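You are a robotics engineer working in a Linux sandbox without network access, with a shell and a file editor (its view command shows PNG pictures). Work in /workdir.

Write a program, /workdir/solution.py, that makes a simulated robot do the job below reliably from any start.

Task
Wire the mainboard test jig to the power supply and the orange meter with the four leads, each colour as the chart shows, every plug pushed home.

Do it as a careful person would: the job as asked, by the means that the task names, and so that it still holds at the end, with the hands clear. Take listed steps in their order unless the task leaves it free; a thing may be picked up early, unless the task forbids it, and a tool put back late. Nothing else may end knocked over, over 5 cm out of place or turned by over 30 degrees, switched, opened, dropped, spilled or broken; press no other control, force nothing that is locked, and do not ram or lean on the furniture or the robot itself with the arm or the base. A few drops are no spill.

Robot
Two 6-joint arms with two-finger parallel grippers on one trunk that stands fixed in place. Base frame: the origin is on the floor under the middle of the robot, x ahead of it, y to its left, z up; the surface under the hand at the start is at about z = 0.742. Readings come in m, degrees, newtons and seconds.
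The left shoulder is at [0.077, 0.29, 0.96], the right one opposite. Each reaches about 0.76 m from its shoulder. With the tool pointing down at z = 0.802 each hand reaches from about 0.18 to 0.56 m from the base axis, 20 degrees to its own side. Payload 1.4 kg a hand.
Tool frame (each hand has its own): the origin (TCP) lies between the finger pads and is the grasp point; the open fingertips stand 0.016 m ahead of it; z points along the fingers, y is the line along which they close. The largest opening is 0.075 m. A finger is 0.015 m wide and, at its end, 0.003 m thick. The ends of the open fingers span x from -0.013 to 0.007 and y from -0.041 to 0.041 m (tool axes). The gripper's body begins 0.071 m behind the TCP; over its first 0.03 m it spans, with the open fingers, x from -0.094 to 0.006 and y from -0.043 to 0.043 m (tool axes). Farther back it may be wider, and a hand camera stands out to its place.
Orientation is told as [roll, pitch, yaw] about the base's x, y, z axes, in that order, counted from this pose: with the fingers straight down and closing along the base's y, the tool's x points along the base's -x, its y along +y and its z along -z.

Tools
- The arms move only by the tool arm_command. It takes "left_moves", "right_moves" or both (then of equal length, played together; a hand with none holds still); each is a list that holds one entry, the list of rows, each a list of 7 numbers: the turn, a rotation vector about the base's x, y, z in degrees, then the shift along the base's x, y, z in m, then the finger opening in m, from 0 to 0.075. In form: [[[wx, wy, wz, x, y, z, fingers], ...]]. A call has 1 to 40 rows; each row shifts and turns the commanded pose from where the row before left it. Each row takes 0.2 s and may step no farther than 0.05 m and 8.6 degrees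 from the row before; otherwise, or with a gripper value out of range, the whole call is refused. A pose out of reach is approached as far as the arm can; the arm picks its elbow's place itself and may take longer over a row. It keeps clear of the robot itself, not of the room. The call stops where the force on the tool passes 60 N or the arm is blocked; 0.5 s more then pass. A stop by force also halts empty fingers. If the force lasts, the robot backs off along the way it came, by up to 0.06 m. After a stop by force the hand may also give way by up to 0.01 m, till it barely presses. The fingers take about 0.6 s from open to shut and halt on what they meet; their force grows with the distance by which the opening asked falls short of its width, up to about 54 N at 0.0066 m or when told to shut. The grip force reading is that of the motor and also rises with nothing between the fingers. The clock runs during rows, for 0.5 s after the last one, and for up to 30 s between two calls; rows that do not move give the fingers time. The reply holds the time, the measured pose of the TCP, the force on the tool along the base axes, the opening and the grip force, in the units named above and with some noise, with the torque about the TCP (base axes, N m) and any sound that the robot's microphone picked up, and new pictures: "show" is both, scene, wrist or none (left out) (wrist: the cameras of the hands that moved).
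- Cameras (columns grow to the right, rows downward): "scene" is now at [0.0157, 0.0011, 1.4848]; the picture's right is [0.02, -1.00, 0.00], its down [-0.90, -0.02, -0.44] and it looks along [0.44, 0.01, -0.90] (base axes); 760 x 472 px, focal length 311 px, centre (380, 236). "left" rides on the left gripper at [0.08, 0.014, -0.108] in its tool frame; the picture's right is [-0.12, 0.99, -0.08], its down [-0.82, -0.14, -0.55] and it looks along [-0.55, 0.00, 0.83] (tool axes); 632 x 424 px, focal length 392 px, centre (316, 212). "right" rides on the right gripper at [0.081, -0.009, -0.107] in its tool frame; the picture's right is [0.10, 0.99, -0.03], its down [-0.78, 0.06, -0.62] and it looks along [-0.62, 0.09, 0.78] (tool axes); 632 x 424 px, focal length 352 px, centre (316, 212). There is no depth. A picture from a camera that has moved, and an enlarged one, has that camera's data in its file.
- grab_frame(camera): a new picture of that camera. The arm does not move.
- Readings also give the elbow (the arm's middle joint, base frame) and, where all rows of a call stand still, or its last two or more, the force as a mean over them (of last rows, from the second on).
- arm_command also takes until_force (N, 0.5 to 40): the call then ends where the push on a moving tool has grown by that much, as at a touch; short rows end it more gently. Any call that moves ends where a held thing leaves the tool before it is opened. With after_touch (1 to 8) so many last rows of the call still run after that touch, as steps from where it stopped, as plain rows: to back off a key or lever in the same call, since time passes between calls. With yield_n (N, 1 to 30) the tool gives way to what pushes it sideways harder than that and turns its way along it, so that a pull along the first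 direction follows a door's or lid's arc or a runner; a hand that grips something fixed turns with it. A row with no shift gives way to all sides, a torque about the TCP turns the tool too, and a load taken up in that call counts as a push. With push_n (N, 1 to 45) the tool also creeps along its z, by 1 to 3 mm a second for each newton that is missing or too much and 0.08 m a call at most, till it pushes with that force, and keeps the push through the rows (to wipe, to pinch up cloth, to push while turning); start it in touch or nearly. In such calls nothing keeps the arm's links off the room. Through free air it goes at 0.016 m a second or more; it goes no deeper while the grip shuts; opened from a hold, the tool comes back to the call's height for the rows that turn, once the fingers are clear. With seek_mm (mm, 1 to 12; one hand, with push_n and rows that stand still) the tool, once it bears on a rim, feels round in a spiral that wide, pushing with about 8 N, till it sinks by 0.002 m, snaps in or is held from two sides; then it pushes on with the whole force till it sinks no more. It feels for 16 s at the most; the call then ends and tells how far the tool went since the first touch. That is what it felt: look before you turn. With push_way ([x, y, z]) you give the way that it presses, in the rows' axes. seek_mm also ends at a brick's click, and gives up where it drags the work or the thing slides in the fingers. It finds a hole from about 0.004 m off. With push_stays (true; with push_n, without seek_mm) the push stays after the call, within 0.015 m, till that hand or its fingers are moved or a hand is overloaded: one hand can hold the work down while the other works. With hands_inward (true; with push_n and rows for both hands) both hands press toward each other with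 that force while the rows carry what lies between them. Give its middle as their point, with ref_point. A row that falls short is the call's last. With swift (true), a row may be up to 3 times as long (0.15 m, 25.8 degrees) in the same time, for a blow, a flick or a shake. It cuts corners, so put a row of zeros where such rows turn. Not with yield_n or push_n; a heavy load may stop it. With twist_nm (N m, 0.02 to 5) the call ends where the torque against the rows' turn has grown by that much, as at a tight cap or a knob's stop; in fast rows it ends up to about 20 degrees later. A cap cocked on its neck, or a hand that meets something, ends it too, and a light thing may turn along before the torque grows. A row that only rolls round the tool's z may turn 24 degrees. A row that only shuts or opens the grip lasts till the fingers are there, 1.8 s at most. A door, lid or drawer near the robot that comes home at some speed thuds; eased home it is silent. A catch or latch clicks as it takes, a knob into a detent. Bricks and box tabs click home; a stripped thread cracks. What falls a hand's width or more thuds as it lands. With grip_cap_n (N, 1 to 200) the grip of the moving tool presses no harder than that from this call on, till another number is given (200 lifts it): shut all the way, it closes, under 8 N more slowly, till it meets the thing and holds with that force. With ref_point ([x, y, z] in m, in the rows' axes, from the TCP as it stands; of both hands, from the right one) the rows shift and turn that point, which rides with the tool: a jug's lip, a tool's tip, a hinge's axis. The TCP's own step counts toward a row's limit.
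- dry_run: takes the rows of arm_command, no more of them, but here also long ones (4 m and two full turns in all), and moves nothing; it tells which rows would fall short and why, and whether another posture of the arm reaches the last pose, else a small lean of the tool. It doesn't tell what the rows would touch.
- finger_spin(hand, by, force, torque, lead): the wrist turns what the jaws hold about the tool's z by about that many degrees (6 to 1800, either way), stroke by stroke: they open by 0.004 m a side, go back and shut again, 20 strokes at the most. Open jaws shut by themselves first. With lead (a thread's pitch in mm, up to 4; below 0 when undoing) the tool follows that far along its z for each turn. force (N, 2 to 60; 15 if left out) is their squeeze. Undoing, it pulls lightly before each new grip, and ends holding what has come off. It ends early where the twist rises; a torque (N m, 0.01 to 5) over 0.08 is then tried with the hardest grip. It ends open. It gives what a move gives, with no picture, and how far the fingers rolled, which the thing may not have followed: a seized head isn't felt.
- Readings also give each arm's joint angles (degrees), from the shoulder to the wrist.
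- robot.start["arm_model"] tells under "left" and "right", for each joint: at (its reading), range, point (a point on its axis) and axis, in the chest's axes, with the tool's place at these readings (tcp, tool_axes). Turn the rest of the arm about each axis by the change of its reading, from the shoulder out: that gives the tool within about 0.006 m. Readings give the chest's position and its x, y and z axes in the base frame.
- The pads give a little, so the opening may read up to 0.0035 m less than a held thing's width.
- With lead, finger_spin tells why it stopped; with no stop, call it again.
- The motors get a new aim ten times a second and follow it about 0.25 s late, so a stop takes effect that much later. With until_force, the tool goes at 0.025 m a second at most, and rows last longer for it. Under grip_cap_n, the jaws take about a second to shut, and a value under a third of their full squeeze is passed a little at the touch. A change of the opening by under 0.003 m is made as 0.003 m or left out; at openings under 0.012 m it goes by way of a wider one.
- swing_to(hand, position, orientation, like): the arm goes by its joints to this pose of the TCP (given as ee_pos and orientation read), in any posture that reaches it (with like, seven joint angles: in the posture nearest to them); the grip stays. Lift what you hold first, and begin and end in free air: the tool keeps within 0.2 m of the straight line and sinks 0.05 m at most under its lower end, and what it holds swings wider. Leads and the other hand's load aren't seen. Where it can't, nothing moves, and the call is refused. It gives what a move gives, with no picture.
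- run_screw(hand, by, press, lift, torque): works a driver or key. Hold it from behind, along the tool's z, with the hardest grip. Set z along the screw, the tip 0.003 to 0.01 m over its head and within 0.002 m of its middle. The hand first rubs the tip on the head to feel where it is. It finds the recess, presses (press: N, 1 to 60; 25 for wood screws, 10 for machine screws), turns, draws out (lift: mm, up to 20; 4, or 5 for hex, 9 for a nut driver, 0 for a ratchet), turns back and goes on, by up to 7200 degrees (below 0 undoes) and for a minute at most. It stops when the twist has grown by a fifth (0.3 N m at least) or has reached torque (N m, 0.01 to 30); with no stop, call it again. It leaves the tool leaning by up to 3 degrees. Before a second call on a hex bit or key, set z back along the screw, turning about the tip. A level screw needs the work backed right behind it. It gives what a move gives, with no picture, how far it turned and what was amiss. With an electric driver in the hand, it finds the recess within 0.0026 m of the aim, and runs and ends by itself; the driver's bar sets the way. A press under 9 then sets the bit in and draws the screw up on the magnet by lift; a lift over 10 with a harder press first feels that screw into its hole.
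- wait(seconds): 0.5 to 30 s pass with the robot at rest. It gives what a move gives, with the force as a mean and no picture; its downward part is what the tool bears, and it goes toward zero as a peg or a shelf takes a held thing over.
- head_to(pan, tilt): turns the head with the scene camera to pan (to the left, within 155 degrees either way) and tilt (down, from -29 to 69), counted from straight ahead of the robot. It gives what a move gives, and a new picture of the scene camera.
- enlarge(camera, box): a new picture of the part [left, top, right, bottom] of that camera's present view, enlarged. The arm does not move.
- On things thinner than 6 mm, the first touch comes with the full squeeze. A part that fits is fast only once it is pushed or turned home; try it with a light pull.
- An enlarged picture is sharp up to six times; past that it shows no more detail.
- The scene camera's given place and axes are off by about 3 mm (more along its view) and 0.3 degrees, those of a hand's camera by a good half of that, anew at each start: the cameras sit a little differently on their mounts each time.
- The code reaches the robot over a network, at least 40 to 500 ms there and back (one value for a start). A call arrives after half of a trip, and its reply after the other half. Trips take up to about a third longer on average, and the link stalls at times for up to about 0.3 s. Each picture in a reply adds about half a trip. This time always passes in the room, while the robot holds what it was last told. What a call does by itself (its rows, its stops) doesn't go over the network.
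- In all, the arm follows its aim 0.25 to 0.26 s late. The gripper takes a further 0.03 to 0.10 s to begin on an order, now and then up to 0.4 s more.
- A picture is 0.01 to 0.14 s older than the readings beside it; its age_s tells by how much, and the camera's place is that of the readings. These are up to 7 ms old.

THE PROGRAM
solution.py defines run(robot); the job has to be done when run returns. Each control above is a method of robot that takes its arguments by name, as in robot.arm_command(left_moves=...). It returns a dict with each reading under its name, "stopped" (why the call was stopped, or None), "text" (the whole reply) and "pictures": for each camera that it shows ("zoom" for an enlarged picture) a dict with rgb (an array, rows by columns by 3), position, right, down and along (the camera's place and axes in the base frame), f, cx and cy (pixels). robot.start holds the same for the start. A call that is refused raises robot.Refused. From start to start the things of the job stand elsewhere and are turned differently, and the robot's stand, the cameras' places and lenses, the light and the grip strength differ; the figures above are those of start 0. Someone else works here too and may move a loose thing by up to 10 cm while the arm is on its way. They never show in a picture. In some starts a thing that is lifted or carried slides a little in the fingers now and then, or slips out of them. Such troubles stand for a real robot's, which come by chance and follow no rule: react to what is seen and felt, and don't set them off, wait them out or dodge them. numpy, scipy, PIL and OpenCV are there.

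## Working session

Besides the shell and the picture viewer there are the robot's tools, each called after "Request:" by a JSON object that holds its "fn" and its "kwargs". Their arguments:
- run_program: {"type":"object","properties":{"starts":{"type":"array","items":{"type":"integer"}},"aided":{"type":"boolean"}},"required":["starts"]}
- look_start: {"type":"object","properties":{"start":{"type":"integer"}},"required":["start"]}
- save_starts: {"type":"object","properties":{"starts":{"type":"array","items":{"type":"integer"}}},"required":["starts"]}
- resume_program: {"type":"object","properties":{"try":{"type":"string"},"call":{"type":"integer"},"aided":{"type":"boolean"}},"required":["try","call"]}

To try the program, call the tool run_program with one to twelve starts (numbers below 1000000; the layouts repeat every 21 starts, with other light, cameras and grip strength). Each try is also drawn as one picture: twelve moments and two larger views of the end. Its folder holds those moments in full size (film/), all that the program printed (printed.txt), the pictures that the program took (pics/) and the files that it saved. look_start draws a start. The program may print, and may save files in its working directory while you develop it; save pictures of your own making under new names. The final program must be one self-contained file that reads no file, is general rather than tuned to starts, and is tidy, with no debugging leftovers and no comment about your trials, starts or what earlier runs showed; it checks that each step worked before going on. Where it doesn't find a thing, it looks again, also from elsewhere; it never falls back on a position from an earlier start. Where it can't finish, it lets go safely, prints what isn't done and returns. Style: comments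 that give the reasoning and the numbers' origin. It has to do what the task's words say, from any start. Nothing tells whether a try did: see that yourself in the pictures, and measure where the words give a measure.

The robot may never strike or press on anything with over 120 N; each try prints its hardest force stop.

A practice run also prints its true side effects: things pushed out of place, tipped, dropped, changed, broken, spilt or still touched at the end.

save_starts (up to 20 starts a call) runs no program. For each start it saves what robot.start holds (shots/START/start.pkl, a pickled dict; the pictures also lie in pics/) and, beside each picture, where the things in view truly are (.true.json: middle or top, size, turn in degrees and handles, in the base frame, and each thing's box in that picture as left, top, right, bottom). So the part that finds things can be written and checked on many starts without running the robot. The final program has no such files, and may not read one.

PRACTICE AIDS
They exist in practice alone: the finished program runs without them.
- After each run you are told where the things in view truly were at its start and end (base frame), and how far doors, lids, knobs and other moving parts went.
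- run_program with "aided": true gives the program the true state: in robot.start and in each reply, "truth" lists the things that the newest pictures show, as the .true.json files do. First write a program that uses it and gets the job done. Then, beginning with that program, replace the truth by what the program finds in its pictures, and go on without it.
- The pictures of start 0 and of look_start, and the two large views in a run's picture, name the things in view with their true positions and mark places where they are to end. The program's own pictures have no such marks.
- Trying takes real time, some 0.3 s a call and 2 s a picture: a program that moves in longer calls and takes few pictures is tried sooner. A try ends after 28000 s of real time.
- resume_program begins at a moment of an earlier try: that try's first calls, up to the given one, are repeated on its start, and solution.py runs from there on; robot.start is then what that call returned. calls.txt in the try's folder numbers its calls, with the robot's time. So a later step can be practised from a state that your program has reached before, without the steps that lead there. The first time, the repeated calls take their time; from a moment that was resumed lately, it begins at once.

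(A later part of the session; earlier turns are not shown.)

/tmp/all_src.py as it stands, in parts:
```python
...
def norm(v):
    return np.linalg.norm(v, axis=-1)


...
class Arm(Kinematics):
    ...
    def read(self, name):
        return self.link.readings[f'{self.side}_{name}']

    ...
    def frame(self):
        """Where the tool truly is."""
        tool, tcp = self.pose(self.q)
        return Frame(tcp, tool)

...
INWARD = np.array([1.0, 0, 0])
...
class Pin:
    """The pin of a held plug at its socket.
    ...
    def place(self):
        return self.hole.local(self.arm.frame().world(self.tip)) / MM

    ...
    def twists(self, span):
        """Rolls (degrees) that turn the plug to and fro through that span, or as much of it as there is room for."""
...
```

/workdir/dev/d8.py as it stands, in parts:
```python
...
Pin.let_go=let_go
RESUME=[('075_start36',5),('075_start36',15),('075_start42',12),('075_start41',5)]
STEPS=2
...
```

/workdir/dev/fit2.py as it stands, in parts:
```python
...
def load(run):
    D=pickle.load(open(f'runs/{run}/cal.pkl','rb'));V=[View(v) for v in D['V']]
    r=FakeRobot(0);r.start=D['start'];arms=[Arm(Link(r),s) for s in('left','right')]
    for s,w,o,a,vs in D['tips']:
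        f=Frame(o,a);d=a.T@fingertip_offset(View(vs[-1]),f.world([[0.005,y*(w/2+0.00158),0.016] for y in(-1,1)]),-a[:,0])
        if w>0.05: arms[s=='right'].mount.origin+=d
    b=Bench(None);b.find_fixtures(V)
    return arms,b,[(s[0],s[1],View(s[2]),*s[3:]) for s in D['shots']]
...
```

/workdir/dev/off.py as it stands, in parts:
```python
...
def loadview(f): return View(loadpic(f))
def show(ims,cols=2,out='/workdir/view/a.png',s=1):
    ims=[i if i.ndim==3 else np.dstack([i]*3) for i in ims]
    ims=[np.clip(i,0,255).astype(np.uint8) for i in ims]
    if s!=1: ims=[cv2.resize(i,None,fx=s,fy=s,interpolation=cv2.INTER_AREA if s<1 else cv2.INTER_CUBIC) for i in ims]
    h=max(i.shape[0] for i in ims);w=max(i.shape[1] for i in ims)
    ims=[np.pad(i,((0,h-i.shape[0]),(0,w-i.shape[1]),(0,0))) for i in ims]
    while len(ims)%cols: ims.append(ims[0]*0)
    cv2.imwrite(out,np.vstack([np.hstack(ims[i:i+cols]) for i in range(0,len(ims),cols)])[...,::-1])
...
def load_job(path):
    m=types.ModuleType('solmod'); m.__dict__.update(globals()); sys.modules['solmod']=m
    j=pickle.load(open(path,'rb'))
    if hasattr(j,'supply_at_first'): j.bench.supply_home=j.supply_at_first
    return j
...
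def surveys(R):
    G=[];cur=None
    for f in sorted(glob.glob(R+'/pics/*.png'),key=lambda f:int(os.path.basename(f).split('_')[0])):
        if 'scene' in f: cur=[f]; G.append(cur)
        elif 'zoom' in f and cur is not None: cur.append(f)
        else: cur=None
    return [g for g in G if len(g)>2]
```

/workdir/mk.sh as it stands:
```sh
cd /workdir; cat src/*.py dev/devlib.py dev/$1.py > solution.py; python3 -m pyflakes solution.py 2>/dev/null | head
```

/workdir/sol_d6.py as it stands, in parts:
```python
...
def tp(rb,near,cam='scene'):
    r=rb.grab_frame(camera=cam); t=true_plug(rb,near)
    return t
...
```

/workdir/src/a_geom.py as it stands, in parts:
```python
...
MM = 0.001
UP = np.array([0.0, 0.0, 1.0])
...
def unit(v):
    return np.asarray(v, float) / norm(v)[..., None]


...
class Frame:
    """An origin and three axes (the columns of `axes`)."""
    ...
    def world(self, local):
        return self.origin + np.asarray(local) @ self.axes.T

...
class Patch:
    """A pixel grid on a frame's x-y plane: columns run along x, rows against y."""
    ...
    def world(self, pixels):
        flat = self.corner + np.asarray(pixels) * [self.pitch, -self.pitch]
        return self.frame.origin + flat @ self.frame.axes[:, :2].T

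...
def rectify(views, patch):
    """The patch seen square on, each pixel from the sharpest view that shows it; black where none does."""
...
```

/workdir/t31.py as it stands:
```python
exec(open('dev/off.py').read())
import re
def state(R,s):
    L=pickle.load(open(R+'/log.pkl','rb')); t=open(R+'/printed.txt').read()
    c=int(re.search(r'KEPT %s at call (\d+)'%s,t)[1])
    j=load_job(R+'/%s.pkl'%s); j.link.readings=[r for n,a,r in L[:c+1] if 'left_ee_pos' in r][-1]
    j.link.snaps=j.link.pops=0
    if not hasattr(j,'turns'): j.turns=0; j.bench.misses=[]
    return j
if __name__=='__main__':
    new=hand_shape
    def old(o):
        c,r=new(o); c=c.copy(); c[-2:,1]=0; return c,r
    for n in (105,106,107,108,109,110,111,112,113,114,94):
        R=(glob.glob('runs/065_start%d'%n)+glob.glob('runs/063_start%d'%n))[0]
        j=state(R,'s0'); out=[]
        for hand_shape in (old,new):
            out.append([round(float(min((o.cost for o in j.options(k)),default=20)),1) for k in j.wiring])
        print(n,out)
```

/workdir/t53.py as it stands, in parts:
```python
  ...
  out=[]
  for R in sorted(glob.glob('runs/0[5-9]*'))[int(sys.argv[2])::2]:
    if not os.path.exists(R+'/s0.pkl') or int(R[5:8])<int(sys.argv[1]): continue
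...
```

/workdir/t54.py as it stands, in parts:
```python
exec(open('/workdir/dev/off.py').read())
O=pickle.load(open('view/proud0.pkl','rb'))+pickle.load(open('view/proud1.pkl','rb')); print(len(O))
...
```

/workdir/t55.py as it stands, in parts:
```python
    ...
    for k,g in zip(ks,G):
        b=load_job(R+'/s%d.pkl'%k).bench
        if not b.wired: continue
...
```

View /workdir/runs/075_start44/film.png

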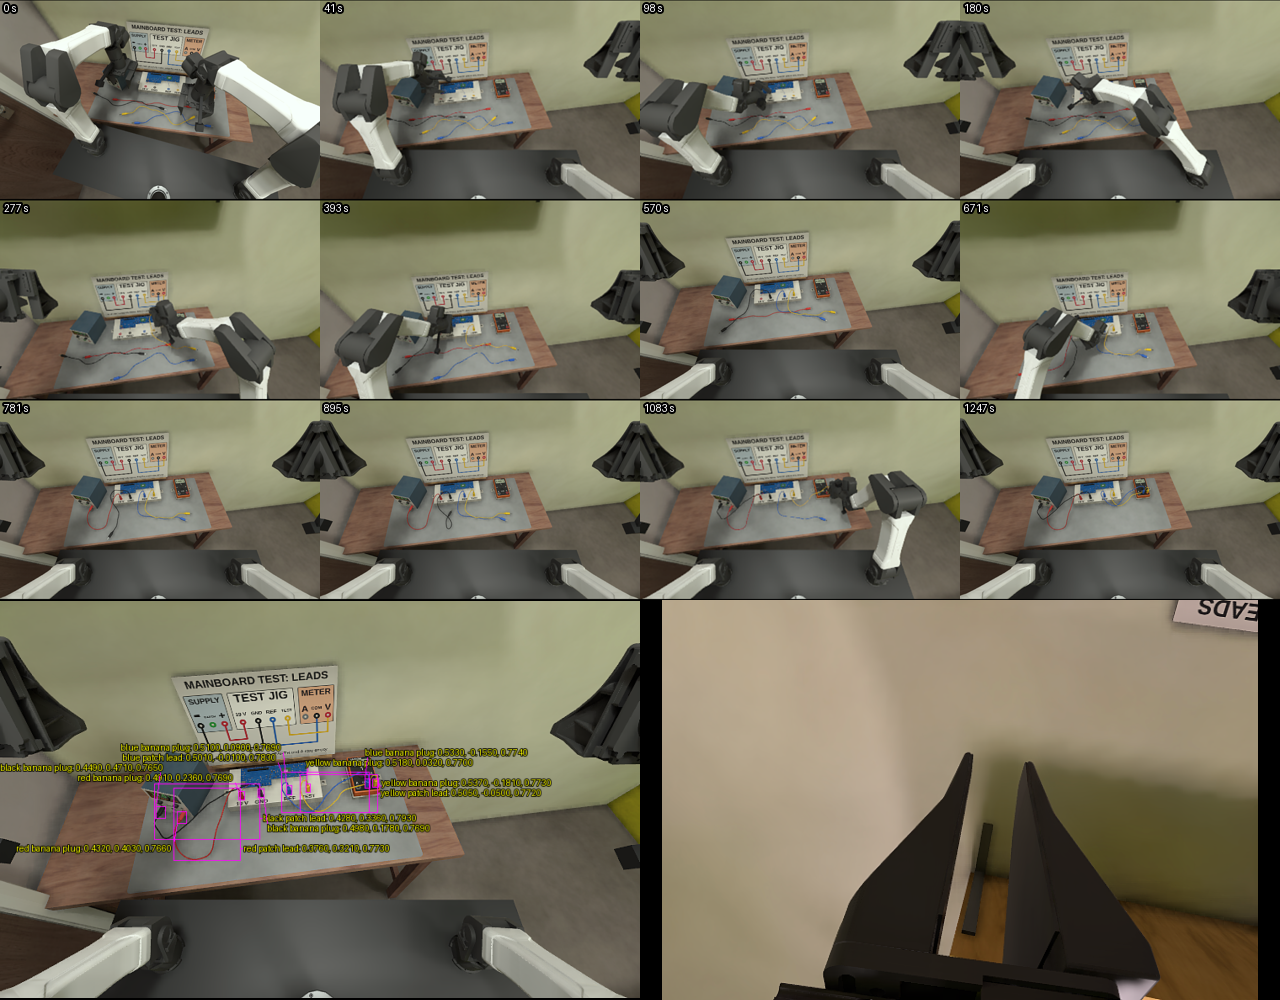

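```bash
cd /workdir && python3 - <<'E'
import cv2,numpy as np
ims=[]
for r in ('071_start14','075_start49','075_start47','075_start45'):
    im=cv2.imread('runs/%s/film.png'%r)[720:880,0:640]; im=cv2.resize(im,None,fx=2.4,fy=2.4,interpolation=cv2.INTER_CUBIC); cv2.putText(im,r,(5,30),0,1,(255,0,255),2); ims.append(im)
cv2.imwrite('view/a.png',np.vstack(ims))
E
grep -A45 "^meter COM.*(" runs/071_start14/printed.txt | cut -c1-120 | tail -32; grep -B12 -A3 "heard pop" runs/063_start92/printed.txt | cut -c1-150 | head -40
```

```text
    rolls -8.0 6.0
    press [ 2.9  1.7 -5.7] 5 0 [ 6.2  2.2 -5.7] [-2. -1.  3.]
    press [ 6.2  1.7 -5.7] 5.6 0 [ 7.4  2.6 -5.7] [-8. -1.  1.]
    press [ 7.4  1.7 -5.7] 6.5 0 [ 8.2  2.8 -5.8] [-11.  -1.  -2.]
    press [ 8.2  1.7 -5.7] 7.9 0 [ 9.6  2.6 -5.7] [-16.  -1.  -6.]
    press [ 9.6  1.7 -5.7] 9.2 0 [10.9  2.9 -6.3] [-19.  -1. -10.]
    press [10.9  1.7 -5.7] 9.8 0.8 [12.   2.8 -7. ] [-18.  -2.  -7.]
    press [12.   1.7 -5.7] 13.1 0 [14.4  3.1 -7.1] [-26.  -1. -12.]
    press [14.4  1.7 -5.7] 11.5 2.6 [14.1  2.7 -6.6] [-22.  -1.  -8.]
    press [14.1  1.7 -5.7] 15.5 2.2 [ 21.1   3.3 -10.8] [-24.  -1.  -3.]
    press [21.1  1.7 -5.7] 16.2 0 [26.8  3.2 -8.8] [-25.   0.  -9.]
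    press [20.   3.2 -5. ] 1.5 0 [13.3  2.8 -0.3] [-4. -1. -1.]
    rolls -20.0 20.0
  [774] heard snap stopped None
    press [12.4  2.6 -0.4] 5 0 [15.6  2.6 -1.9] [-7. -1.  1.]
    press [13.5  2.6 -0.7] 1.5 0 [14.8  2.5 -0.9] [-6.  0. -9.]
KEPT s12 at call 786 t 0 cpu 132
   task meter V [ 0.32 -0.18] 250 crowd 4 3.1
meter V yellow [ 0.32 -0.18] None
  stage right 2.87 0 [ 0.323 -0.176  0.37  -0.173] 250 -50
  touch -4 [ 0.8 -0.5 -0. ] [-1.7, -0.4, 9.4]
  grip 0.0106 [0.1 0.6 0.3] [-3.1, -2.2, 3.3]
  touch 2 [0.4 0.  2.7] [-1.8, -0.7, 1.6]
KEPT s13 at call 824 t 0 cpu 137
   task meter V [ 0.37 -0.17] 305 crowd 0 3.5
meter V yellow [ 0.37 -0.17] ('right', 0.0, array([0.87, 0.  , 0.48]))
  touch -4 [ 0.9 -0.  -1.6] [-4.8, 1.1, 8.1]
  grip 0.0106 [ 1.1 -0.6 -1.2] [-2.1, 0.2, 2.7]
  ring red 0.88 [-0.7 -3.1  0. ] [ 0.7 -1.6 -1.2]
    press [ -4   0 -10] 0 0 [-3.7  0.8 -9.2] [-1.  0. -2.]
    press [ -2   0 -10] 0 0 [-2.2  0.9 -9.3] [-2.  2. -4.]
    press [  0   0 -10] 0 0 [-2.   0.9 -8.3] [-3.  1. -2.]
    press [12.2 -0.2  0.1] 6.2 5 [13.1 -0.2 -0.4] [-5. -6.  0.]
    press [13.1 -0.5 -0.1] 7.3 5.9 [14.6  0.1  0. ] [-6. -7. -3.]
  [612] heard None stopped stopped in row 5 (left hand): the arm was blocked (forearm on something outside); the commanded pose is now the measured on
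Easing off: stopped in row 5 (left hand): the arm was blocked (forearm on something outside); the commanded pose is now the measured one.
    press [11.5 -2.3  1. ] 1.5 0 [14.1 -1.  -0.3] [-2.  3. -1.]
    gap -1.0 -0.9999515500773929 [ 67.  81.  -8. 104.  -1.   8.] [0.0207 0.1158 0.1243]
    brace False
    rolls -26.0 14.0
    press [14.1 -1.  -0.3] 5 4 [15.3 -0.  -0.2] [-4. -5. -3.]
  [615] heard snap stopped None
    press [15.3 -0.4  0.2] 6.2 5 [16.5 -0.1 -0.4] [-9. -6. -4.]
    press [13.9 -2.1  0.4] 1.5 0 [15.8 -0.8 -0.7] [-1.  3. -2.]
  [620] heard pop, thud stopped None
KEPT s10 at call 629 t 0 cpu 104
UNSEEN ['jig 19 V']
   task supply + [-0.24 -0.15] 252 covered 0.2 crowd 0 1.7
```

View /workdir/view/a.png

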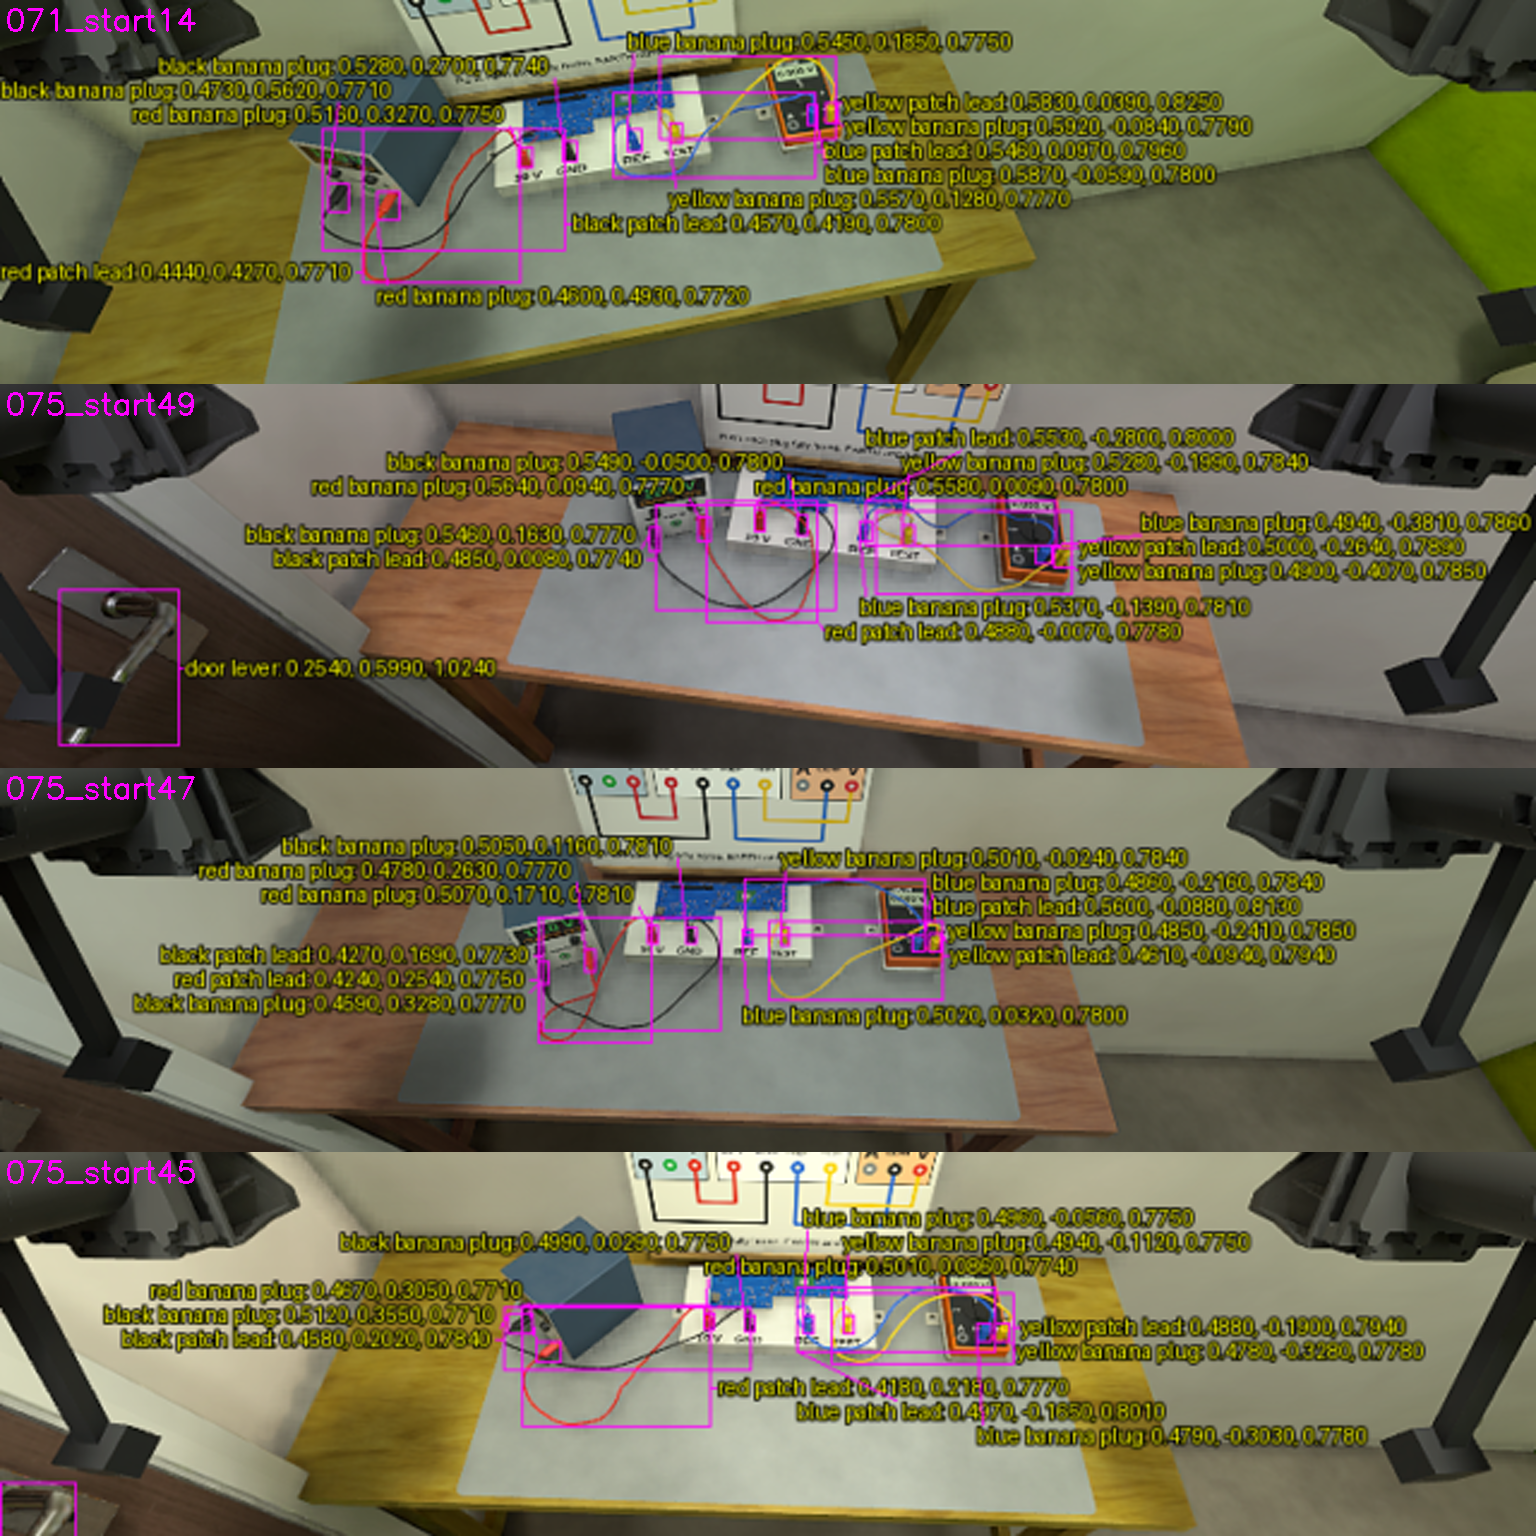

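```bash
cd /workdir && sed -n 145,180p src/a_geom.py; cat > t56.py <<'E'
s=open('t31.py').read(); exec(s[:s.index("if __name__")])
out=[]
for R in sorted(glob.glob('runs/0[5-9]*'))[int(sys.argv[1])::2]:
    if not os.path.exists(R+'/s0.pkl') or int(R[5:8])<56 or R[5:] in('075_start36','071_start34'): continue
    G=surveys(R); n=len(glob.glob(R+'/s*.pkl')); G=G[-n:]; seen=set()
    for k in range(n):
        try: b=load_job(R+'/s%d.pkl'%k).bench
        except Exception: continue
        names=[x for x in b.wired if x not in seen or k==n-1]
        if not names: continue
        V=[loadview(f) for f in G[k]]
        for name in names:
            panel=b.sockets[name].panel; eye=V[0].frame.origin
            mid=panel.world(0.02*UP); ray=unit(eye-mid); across=unit(np.cross(panel.axes[:,2],ray))
            F=Frame(mid,np.transpose([across,np.cross(ray,across),ray])); P=Patch(F,(-0.025,0.025),(-0.03,0.03),0.3*MM)
            out.append(dict(run=R[5:].replace('_start','/'),name=name,k=k,first=name not in seen,last=k==n-1,im=rectify(V,P),F=(F.origin,F.axes),panel=(panel.origin,panel.axes),eye=eye,scale=b.scale,mat=b.mat,colour=b.wired[name]))
        seen|=set(names)
pickle.dump(out,open('view/crops%s.pkl'%sys.argv[1],'wb'))
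E
(python3 t56.py 0 & python3 t56.py 1; wait); python3 - <<'E'
exec(open('/workdir/dev/off.py').read())
O=pickle.load(open('view/crops0.pkl','rb'))+pickle.load(open('view/crops1.pkl','rb')); print(len(O))
ims=[]
for n in ('jig REF','jig GND','meter COM','meter V'):
    ims.append(np.uint8(np.median([o['im'] for o in O if o['name']==n],axis=0)))
for o in sorted([o for o in O if 'supply' in o['name'] and o['last'] and o['run']>'066'],key=lambda o:o['run'])[:68]:
    im=o['im'].copy(); cv2.putText(im,o['run'],(2,14),0,0.55,(255,0,255),2); ims.append(im)
show(ims,12,s=1)
E
```

```text
    def pixel(self, points):
        local = self.frame.local(points)
        return self.centre + self.focal * local[..., :2] / np.maximum(local[..., 2:], 1e-4)

    def ray(self, pixels):
        flat = (np.asarray(pixels) - self.centre) / self.focal
        return unit(flat @ self.frame.axes[:, :2].T + self.frame.axes[:, 2])

    def inset(self, pixels):
        """How far the pixels lie inside the picture's border."""
        return np.minimum(pixels, np.array(self.rgb.shape[1::-1]) - 1 - pixels).min(-1)


def pierce(origin, rays, plane):
    """Where rays from `origin` meet the x-y plane of the frame `plane`."""
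    normal = plane.axes[:, 2]
    return origin + rays * (((plane.origin - origin) @ normal) / (rays @ normal))[..., None]


def rectify(views, patch):
    """The patch seen square on, each pixel from the sharpest view that shows it; black where none does."""
    points = patch.points()
    image, best = np.zeros(patch.shape + (3,), np.uint8), np.zeros(patch.shape)
    for view in views:
        pixels = view.pixel(points).astype(np.float32)
        inset = view.inset(pixels)
        rank = np.where(inset > 2, view.focal + inset, 0)
        better = rank > best
        image[better] = cv2.remap(view.rgb, pixels, None, cv2.INTER_LINEAR)[better]
        best = np.maximum(best, rank)
    return image


854
```

View /workdir/view/a.png

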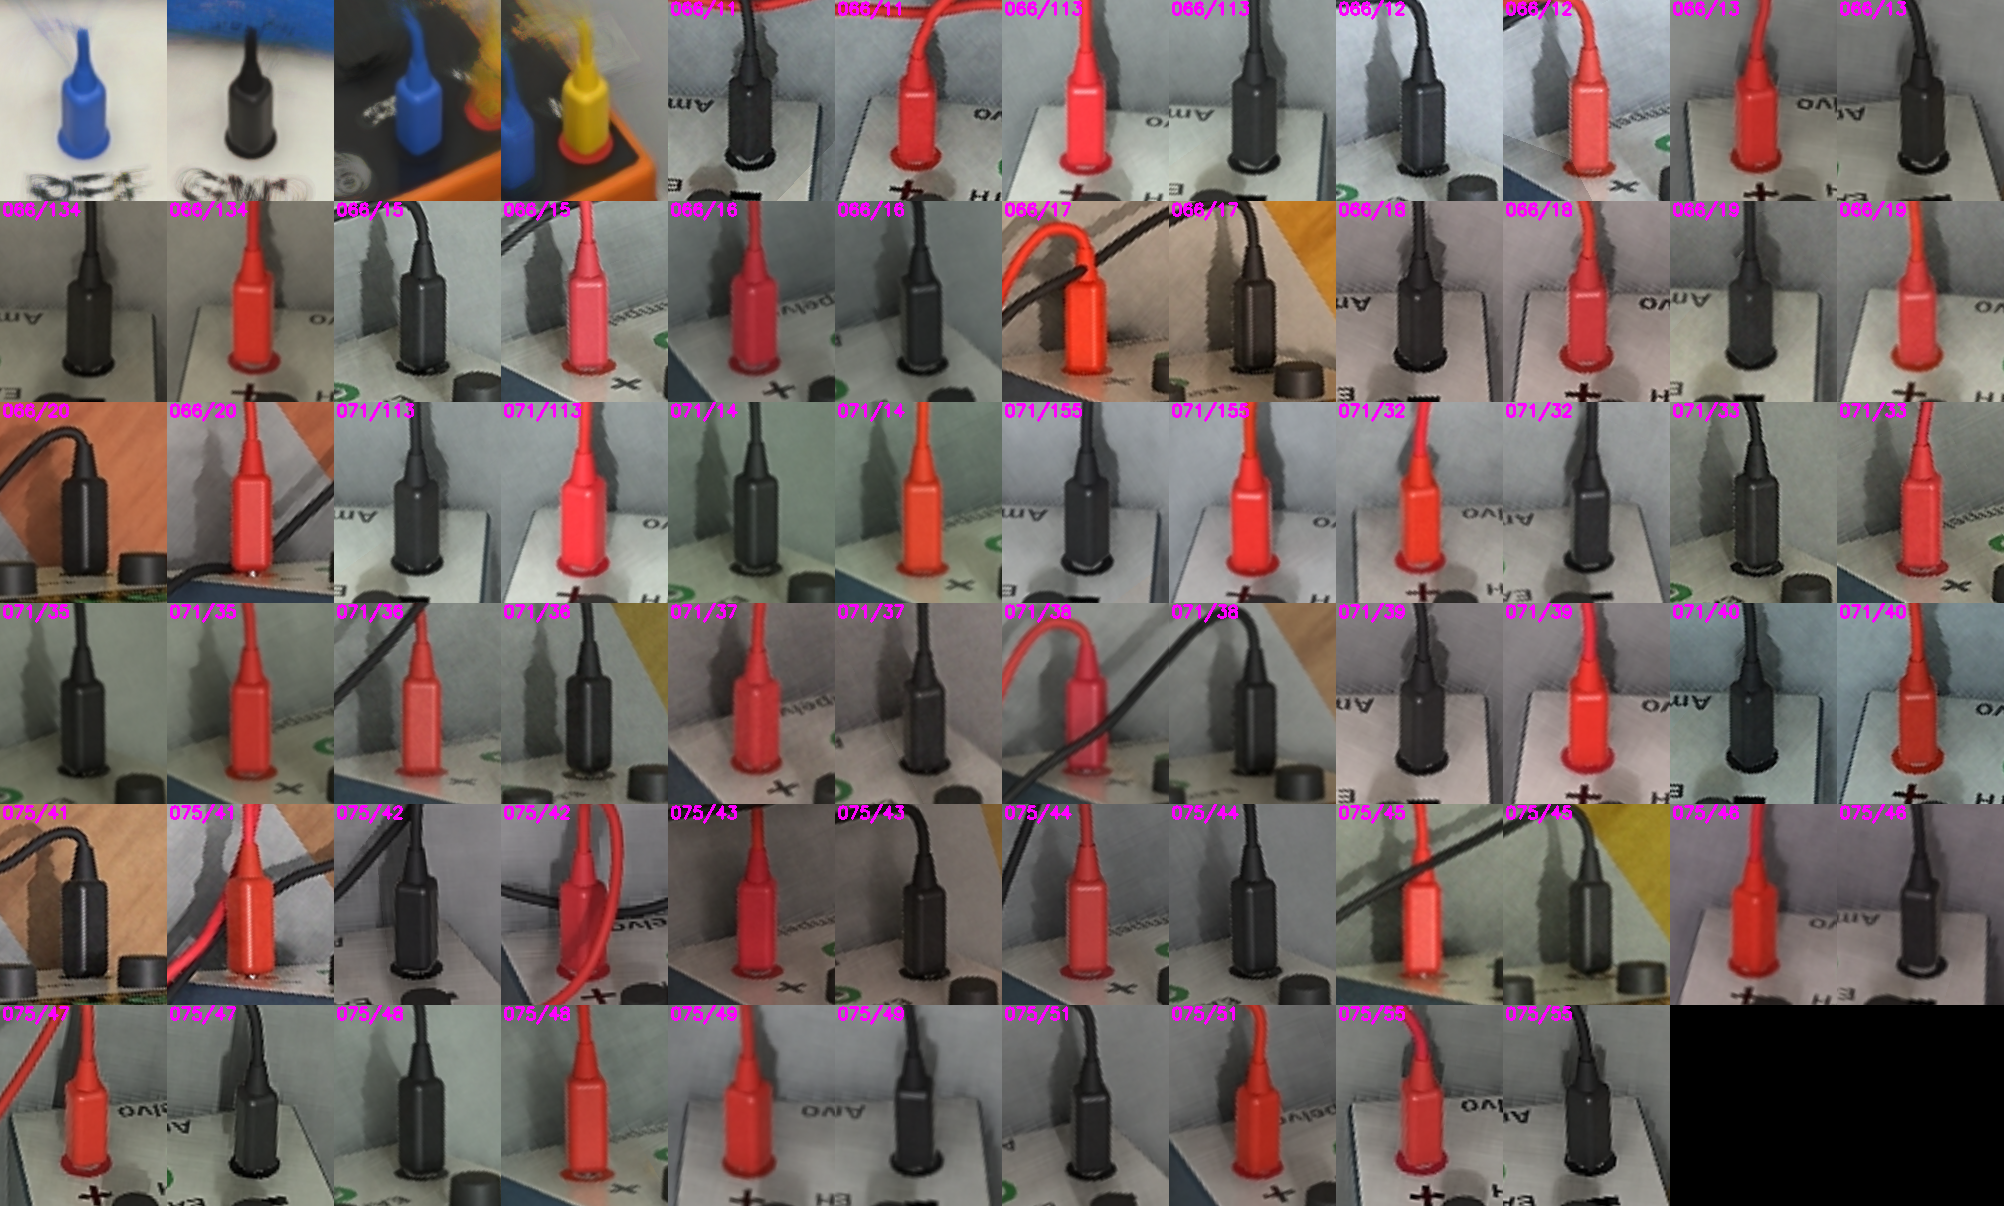

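```bash
cd /workdir && cat > dev/d8.py <<'E'
_press=Pin.press
ZT=[0]
def truth(self,tag):
    rb=self.arm.link.robot; t=tp(rb,self.hole.origin,self.arm.side)
    if not t or norm(t['centre']-self.hole.origin)>0.04: t=tp(rb,self.hole.origin,'scene')
    ZT[0]=(t['centre'][2]+sum(t['foot_top_z']))/3*1e3
    print('       TRUE',tag,round(ZT[0],1),t['tilt'],t['yaw'])
def press(self,place,force=np.zeros(3),rolls=(0,)):
    p=_press(self,place,force,rolls)
    if p[0]-self.surface>6 or ZT[0]: truth(self,'')
    return p
Pin.press=press
_let=Pin.let_go
def let_go(self):
    print('  EXTRA'); home=self.place()
    for f in (10,13,1.5): self.press(home,f*INWARD,self.twists(14))
    z0=ZT[0]
    for out in (1.5,2.5,4,6,30):
        print('  PULL',out)
        for f in np.arange(2,24,1.0):
            self.press(home-(ZT[0]-z0)*INWARD,-f*INWARD)
            if ZT[0]-z0>=out: break
        if out<10:
            self.press(home-(ZT[0]-z0)*INWARD)
            for f in (4,7,10,13,1.5): self.press(home,f*INWARD)
    self.pilot.hold=None; raise RuntimeError('end')
Pin.let_go=let_go
E
sed "1s/.*/RESUME=[('075_start36',0)]/; 2s/.*/STEPS=1/" dev/d7.py >> dev/d8.py; bash mk.sh d8
```

```text
(no output)
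```

Request:
{"fn": "resume_program", "kwargs": {"try": "075_start36", "call": 98, "aided": true}}

```text
start 36: the program ran to its end; ended at 450 s after 308 calls; force stops 0; side effects: rig blue lead b is still touched; picture: runs/080_start36/film.png
truly, at the start (base frame, m): red patch lead middle [0.439, 0.239, 0.744]; red banana plug middle [0.383, 0.47, 0.747], turned 15.0 degrees; red banana plug middle [0.494, 0.008, 0.747], turned 14.0 degrees; yellow patch lead middle [0.377, 0.186, 0.744]; yellow banana plug middle [0.325, 0.406, 0.747], turned 32.0 degrees; yellow banana plug middle [0.466, -0.011, 0.747], turned 55.0 degrees; black patch lead middle [0.401, 0.3, 0.744]; black banana plug middle [0.319, 0.503, 0.747], turned 45.0 degrees; black banana plug middle [0.438, 0.069, 0.747], turned 11.0 degrees; blue patch lead middle [0.371, 0.061, 0.745]; blue banana plug middle [0.323, 0.267, 0.747], turned 48.0 degrees; blue banana plug middle [0.394, -0.153, 0.747], turned 46.0 degrees; small power supply middle [0.509, 0.527, 0.805], turned -96.0 degrees
truly, at the end (base frame, m): red patch lead middle [0.439, 0.239, 0.744]; red banana plug middle [0.383, 0.47, 0.747], turned 15.0 degrees; red banana plug middle [0.494, 0.008, 0.747], turned 14.0 degrees; yellow patch lead middle [0.378, 0.186, 0.744]; yellow banana plug middle [0.468, -0.015, 0.747], turned 50.0 degrees; black patch lead middle [0.401, 0.3, 0.744]; black banana plug middle [0.319, 0.503, 0.747], turned 45.0 degrees; black banana plug middle [0.438, 0.069, 0.747], turned 10.0 degrees; blue patch lead middle [0.482, 0.137, 0.796]; blue banana plug middle [0.457, -0.07, 0.748], turned 146.0 degrees; blue banana plug middle [0.575, 0.217, 0.834], turned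 -36.0 degrees; orange meter middle [0.652, -0.026, 0.759], turned -77.0 degrees; small power supply middle [0.509, 0.527, 0.805], turned -96.0 degrees
```

```bash
cd /workdir && grep -A400 "rolls" runs/080_start36/printed.txt | cut -c1-150 | awk '/TRUE/{printf " %s\n",$0; next} /press/{printf "%s",$0; next} {print}' | sed 's/  */ /g' | head -130
```

```text
 rolls -8.0 6.0
 press [11.4 1.3 0.7] 5 0 [14.2 1.4 0.4] [-5. -3. -2.] TRUE 783.0 1 -37.0
 press [14.2 1.3 0.7] 5.4 0 [15.4 1.6 0.5] [-9. -3. -4.] TRUE 782.3 2 -37.0
 press [15.4 1.3 0.7] 6.2 0 [16.3 1.6 0.5] [-8. -2. -3.] TRUE 781.7 2 -37.0
 press [16.3 1.3 0.7] 7.3 0 [17.6 2. 0.7] [-9. -5. -5.] TRUE 781.0 2 -37.0
 press [17.6 1.3 0.7] 8.3 0 [19.3 2.4 0.5] [-10. 2. -4.] TRUE 779.3 1 -37.0
 [162] heard snap stopped None
 press [19.3 1.3 0.7] 9.2 0 [21.3 2.4 0.7] [-13. -3. -4.] TRUE 778.0 2 -37.0
 press [19.2 2.4 3.2] 1.5 0 [18.2 2.1 2.6] [-5. -0. -6.] TRUE 778.0 1 -37.0
 EXTRA
 press [18.2 2.1 2.6] 10 0 [21.4 2.5 0.8] [-14. -2. -6.] TRUE 778.0 1 -37.0
 press [18.2 2.1 2.6] 13 0 [22.4 3.2 0.4] [-17. -3. -7.] TRUE 778.0 1 -37.0
 press [18.2 2.1 2.6] 1.5 0 [18.3 1.8 1.7] [-6. -2. -5.] TRUE 777.7 0 -37.0
 PULL 1.5
 press [18.2 2.1 2.6] -2 0 [17.2 1.1 2. ] [-1. 5. -4.] TRUE 777.7 0 -37.0
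 press [18.2 2.1 2.6] -3 0 [17.1 1.1 2.1] [ 0. 4. -4.] TRUE 777.7 0 -37.0
 press [18.2 2.1 2.6] -4 0 [16.6 0.9 2. ] [ 1. -3. -3.] TRUE 777.7 0 -37.0
 press [18.2 2.1 2.6] -5 0 [16.4 0.8 2.1] [ 3. 3. -3.] TRUE 777.7 0 -37.0
 press [18.2 2.1 2.6] -6 0 [15.8 0.8 2.3] [ 3. 1. -4.] TRUE 777.7 0 -37.0
 press [18.2 2.1 2.6] -7 0 [15.6 0.7 2.5] [ 4. -2. -3.] TRUE 777.7 0 -37.0
 press [18.2 2.1 2.6] -8 0 [15.4 0.6 2.3] [ 7. 4. -1.] TRUE 777.7 0 -37.0
 press [18.2 2.1 2.6] -9 0 [15.1 0.3 2.1] [ 6. -2. -2.] TRUE 777.7 0 -37.0
 press [18.2 2.1 2.6] -10 0 [14.7 0. 2.2] [ 7. -0. -2.] TRUE 777.7 0 -37.0
 press [18.2 2.1 2.6] -11 0 [14.3 0.4 2.4] [ 8. -0. -4.] TRUE 777.7 0 -37.0
 press [18.2 2.1 2.6] -12 0 [13.9 0.1 2.3] [ 9. -2. -2.] TRUE 777.7 0 -37.0
 press [18.2 2.1 2.6] -13 0 [13.5 -0.1 2.4] [12. 6. -2.] TRUE 778.0 0 -37.0
 press [17.9 2.1 2.6] -14 0 [13.1 0.1 2.7] [13. -6. -3.] TRUE 778.0 0 -37.0
 press [17.9 2.1 2.6] -15 0 [12.7 -0.1 2.7] [14. -4. -1.] TRUE 778.3 0 -37.0
 press [17.5 2.1 2.6] -16 0 [12.4 -0.3 2.6] [13. -5. -1.] TRUE 778.3 0 -37.0
 press [17.5 2.1 2.6] -17 0 [11.6 -0.4 2.8] [15. 1. -2.] TRUE 778.3 0 -37.0
 press [17.5 2.1 2.6] -18 0 [10.9 -0.4 3.1] [15. -4. -2.] TRUE 779.0 0 -37.0
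 press [16.9 2.1 2.6] -19 0 [ 8.8 -0.6 3.1] [16. -3. -1.] TRUE 781.0 0 -37.0
 press [14.9 2.1 2.6] 0 0 [14.4 1.3 1.9] [-3. 1. -4.] TRUE 781.0 0 -37.0
 press [18.2 2.1 2.6] 4 0 [16.9 2.1 1.5] [-11. 3. -5.] TRUE 781.0 1 -37.0
 press [18.2 2.1 2.6] 7 0 [19. 2.2 1. ] [-12. 2. -6.] TRUE 779.7 1 -38.0
 press [18.2 2.1 2.6] 10 0 [21. 2.6 0.8] [-14. -1. -5.] TRUE 778.0 1 -38.0
 press [18.2 2.1 2.6] 13 0 [22.6 3.3 0.5] [-17. 1. -6.] TRUE 777.7 1 -38.0
 press [18.2 2.1 2.6] 1.5 0 [18.1 1.5 1.7] [-4. -0. -2.] TRUE 777.7 0 -37.0
 PULL 2.5
 press [18.2 2.1 2.6] -2 0 [16.7 0.8 1.9] [-0. -3. -2.] TRUE 777.7 0 -37.0
 press [18.2 2.1 2.6] -3 0 [16.9 0.9 1.9] [ 0. 1. -3.] TRUE 777.7 0 -37.0
 press [18.2 2.1 2.6] -4 0 [16.3 0.8 2.2] [ 2. -4. -3.] TRUE 777.7 0 -37.0
 press [18.2 2.1 2.6] -5 0 [16. 0.8 2.2] [ 3. 2. -3.] TRUE 777.7 0 -37.0
 press [18.2 2.1 2.6] -6 0 [15.8 0.8 2.4] [ 4. -0. -4.] TRUE 777.7 0 -37.0
 press [18.2 2.1 2.6] -7 0 [15.5 0.5 2.1] [ 5. 2. -1.] TRUE 777.7 0 -37.0
 press [18.2 2.1 2.6] -8 0 [15.2 0.4 2.2] [ 7. 5. -3.] TRUE 777.7 0 -37.0
 press [18.2 2.1 2.6] -9 0 [15. 0.3 2.1] [ 8. 6. -3.] TRUE 777.7 1 -37.0
 press [18.2 2.1 2.6] -10 0 [14.6 0.3 2.2] [10. 4. -1.] TRUE 778.0 1 -37.0
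 press [17.9 2.1 2.6] -11 0 [14.1 0.1 2.2] [ 8. 2. -1.] TRUE 778.0 1 -37.0
 press [17.9 2.1 2.6] -12 0 [13.9 0.3 2.4] [11. -5. -2.] TRUE 777.7 0 -37.0
 press [18.2 2.1 2.6] -13 0 [13.4 -0.1 2.4] [12. 4. -1.] TRUE 778.3 0 -37.0
 press [17.5 2.1 2.6] -14 0 [13.1 -0. 2.8] [13. 1. -3.] TRUE 778.3 0 -37.0
 press [17.5 2.1 2.6] -15 0 [12.9 -0.2 3. ] [13. 3. -3.] TRUE 778.3 0 -37.0
 press [17.5 2.1 2.6] -16 0 [12.2 -0.2 3. ] [13. 2. -3.] TRUE 778.7 0 -37.0
 press [17.2 2.1 2.6] -17 0 [10.7 -0.2 3.2] [14. 4. -3.] TRUE 780.0 0 -37.0
 press [15.9 2.1 2.6] -18 0 [10.2 -0.6 3.4] [16. 1. -3.] TRUE 780.0 0 -37.0
 press [15.9 2.1 2.6] -19 0 [ 8.6 -0.4 3.6] [15. -0. -3.] TRUE 781.0 0 -37.0
 press [14.9 2.1 2.6] 0 0 [14.2 1.4 1.7] [-2. -3. -4.] TRUE 781.0 1 -37.0
 press [18.2 2.1 2.6] 4 0 [16.9 2.1 1.8] [-11. 0. -7.] TRUE 781.0 1 -37.0
 press [18.2 2.1 2.6] 7 0 [18. 2.5 1.2] [-14. 3. -6.] TRUE 781.0 1 -37.0
 press [18.2 2.1 2.6] 10 0 [20.9 2.9 1. ] [-13. -2. -5.] TRUE 778.0 0 -38.0
 press [18.2 2.1 2.6] 13 0 [22.6 3.7 0.4] [-17. -0. -5.] TRUE 777.7 1 -38.0
 press [18.2 2.1 2.6] 1.5 0 [18. 1.7 2.3] [-4. 1. -6.] TRUE 777.7 0 -37.0
 PULL 4
 press [18.2 2.1 2.6] -2 0 [17. 1.2 2.5] [ 0. 1. -3.] TRUE 777.7 0 -37.0
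 press [18.2 2.1 2.6] -3 0 [16.6 1. 2.4] [ 2. 2. -4.] TRUE 777.7 0 -37.0
 press [18.2 2.1 2.6] -4 0 [16.6 1. 2.3] [-1. -3. -4.] TRUE 777.7 0 -37.0
 press [18.2 2.1 2.6] -5 0 [15.9 0.6 2.3] [ 2. -4. -3.] TRUE 777.7 0 -37.0
 press [18.2 2.1 2.6] -6 0 [15.5 0.6 2.5] [ 5. -1. -3.] TRUE 777.7 0 -37.0
 press [18.2 2.1 2.6] -7 0 [15.4 0.6 2.4] [ 6. 4. -2.] TRUE 777.7 0 -37.0
 press [18.2 2.1 2.6] -8 0 [15.2 0.6 2.6] [ 5. -3. -3.] TRUE 777.7 0 -37.0
 press [18.2 2.1 2.6] -9 0 [14.7 0.5 2.8] [ 7. -3. -3.] TRUE 777.7 0 -37.0
 press [18.2 2.1 2.6] -10 0 [14.3 0.2 2.9] [ 9. -5. -3.] TRUE 777.7 0 -37.0
 press [18.2 2.1 2.6] -11 0 [14.1 0.1 2.6] [10. -5. -1.] TRUE 777.7 0 -37.0
 press [18.2 2.1 2.6] -12 0 [14.1 -0.1 2.7] [11. 6. -3.] TRUE 778.0 1 -37.0
 press [17.9 2.1 2.6] -13 0 [13.2 0.1 2.5] [12. 6. -2.] TRUE 778.3 1 -37.0
 press [17.5 2.1 2.6] -14 0 [12.7 -0.1 2.6] [11. -2. -2.] TRUE 778.3 1 -37.0
 press [17.5 2.1 2.6] -15 0 [12.3 -0.4 2.8] [13. -3. -2.] TRUE 778.3 1 -37.0
 press [17.5 2.1 2.6] -16 0 [12.2 -0.5 3. ] [15. -1. -1.] TRUE 778.3 1 -37.0
 press [17.5 2.1 2.6] -17 0 [10.9 -0.4 2.7] [13. 4. -1.] TRUE 779.7 1 -37.0
 press [16.2 2.1 2.6] -18 0 [ 9.6 -0.7 3.3] [15. 0. -2.] TRUE 780.3 1 -37.0
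 [302] heard pop stopped None
 press [15.5 2.1 2.6] -19 0 [-28.1 -7.9 25.8] [ 2. -1. -1.] TRUE 825.3 11 -35.0
 press [-29.5 2.1 2.6] 0 0 [-27.4 1.2 4. ] [ 1. -3. 0.] TRUE 822.3 0 -37.0
 press [18.2 2.1 2.6] 4 0 [15.4 1.9 1.6] [-11. 4. -5.] TRUE 782.7 0 -37.0
 press [18.2 2.1 2.6] 7 0 [16.9 2.4 1.7] [-12. -3. -6.] TRUE 782.0 1 -37.0
 [312] heard snap stopped None
 press [18.2 2.1 2.6] 10 0 [20. 2.6 1.2] [-12. -2. -4.] TRUE 779.3 0 -37.0
 press [18.2 2.1 2.6] 13 0 [22.4 3.1 0.2] [-15. -1. -4.] TRUE 777.7 0 -37.0
 press [18.2 2.1 2.6] 1.5 0 [18.3 1.5 2.2] [-3. 3. -4.] TRUE 777.7 0 -37.0
 PULL 6
 press [18.2 2.1 2.6] -2 0 [17.1 1. 2.5] [-0. 3. -2.] TRUE 777.7 0 -37.0
 press [18.2 2.1 2.6] -3 0 [16.8 1. 2.5] [ 1. -3. -3.] TRUE 777.7 0 -37.0
 press [18.2 2.1 2.6] -4 0 [16.4 0.9 2.5] [ 1. -1. -3.] TRUE 777.7 1 -37.0
 press [18.2 2.1 2.6] -5 0 [16. 1. 2.7] [ 3. -2. -3.] TRUE 777.7 1 -37.0
 press [18.2 2.1 2.6] -6 0 [15.6 0.8 2.8] [ 4. -1. -3.] TRUE 777.7 1 -37.0
 press [18.2 2.1 2.6] -7 0 [15.5 0.7 2.5] [ 5. -2. -2.] TRUE 777.7 1 -37.0
 press [18.2 2.1 2.6] -8 0 [15.2 0.4 2.9] [ 5. -4. -2.] TRUE 778.0 1 -37.0
 press [17.9 2.1 2.6] -9 0 [15. 0.3 2.8] [ 8. 4. -2.] TRUE 778.0 1 -37.0
 press [17.9 2.1 2.6] -10 0 [14.3 0. 2.7] [ 9. -2. -2.] TRUE 778.0 1 -37.0
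 press [17.9 2.1 2.6] -11 0 [13.9 -0. 2.8] [11. -3. -1.] TRUE 778.0 1 -37.0
 press [17.9 2.1 2.6] -12 0 [13.5 -0.1 2.8] [12. -4. -1.] TRUE 778.0 1 -37.0
 press [17.9 2.1 2.6] -13 0 [12.8 -0.1 3.1] [11. -0. -1.] TRUE 779.0 1 -37.0
 press [16.9 2.1 2.6] -14 0 [12.1 0. 3.2] [13. 1. -2.] TRUE 779.0 1 -37.0
 press [16.9 2.1 2.6] -15 0 [11.6 -0.2 3.2] [13. -4. -1.] TRUE 779.0 1 -37.0
 press [16.9 2.1 2.6] -16 0 [11.3 -0.2 3.3] [15. -2. -2.] TRUE 779.0 1 -37.0
 press [16.9 2.1 2.6] -17 0 [10.9 -0.4 3.5] [16. 2. -2.] TRUE 779.3 1 -37.0
 press [16.5 2.1 2.6] -18 0 [ 9.5 -0.3 3.6] [15. -4. -2.] TRUE 780.7 1 -37.0
 [352] heard pop stopped None
 press [15.2 2.1 2.6] -19 0 [-29.7 -7.8 26.4] [ 2. -0. -0.] TRUE 826.3 10 -36.0
 press [-30.5 2.1 2.6] 0 0 [-27.4 2.6 4. ] [ 2. -1. 1.] TRUE 822.0 0 -37.0
 press [18.2 2.1 2.6] 4 0 [16.1 2.5 2.9] [-12. 5. -8.] TRUE 782.3 1 -37.0
 press [18.2 2.1 2.6] 7 0 [17.6 2.4 2.3] [-14. 2. -6.] TRUE 781.7 1 -37.0
 [362] heard snap stopped None
 press [18.2 2.1 2.6] 10 0 [20.8 2.9 1.8] [-13. 3. -5.] TRUE 779.0 1 -38.0
 press [18.2 2.1 2.6] 13 0 [22.2 3.4 1.8] [-15. -2. -6.] TRUE 777.7 1 -38.0
 press [18.2 2.1 2.6] 1.5 0 [18. 1.6 2.7] [-2. 3. -4.] TRUE 778.0 1 -37.0
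 PULL 30
 press [17.9 2.1 2.6] -2 0 [16.7 1. 2.9] [ 3. 0. -3.] TRUE 778.0 2 -37.0
 press [17.9 2.1 2.6] -3 0 [16.5 0.8 2.7] [ 3. 3. -3.] TRUE 778.0 2 -37.0
 press [17.9 2.1 2.6] -4 0 [16.3 0.8 2.9] [ 3. 2. -2.] TRUE 778.0 2 -37.0
 press [17.9 2.1 2.6] -5 0 [15.7 0.8 3.3] [ 5. -4. -3.] TRUE 778.0 2 -37.0
 press [17.9 2.1 2.6] -6 0 [15.4 0.7 3.3] [ 6. -5. -3.] TRUE 778.0 2 -38.0
 press [17.9 2.1 2.6] -7 0 [15.2 0.6 3.2] [ 7. 2. -2.] TRUE 778.0 2 -37.0
 press [17.9 2.1 2.6] -8 0 [15.1 0.8 3.5] [ 9. 4. -2.] TRUE 778.0 2 -37.0
 press [17.9 2.1 2.6] -9 0 [14.8 0.5 3.4] [ 8. 1. -2.] TRUE 778.0 2 -37.0
 press [17.9 2.1 2.6] -10 0 [14.4 0.1 3.7] [10. 0. -3.] TRUE 778.0 2 -38.0
 press [17.9 2.1 2.6] -11 0 [14.2 0. 3.2] [13. 7. -2.] TRUE 778.0 2 -37.0
 press [17.9 2.1 2.6] -12 0 [14. 0.1 3.4] [11. -1. -2.] TRUE 778.0 2 -37.0
 press [17.9 2.1 2.6] -13 0 [13.7 -0.1 2.9] [12. 2. -1.] TRUE 778.0 2 -37.0
```

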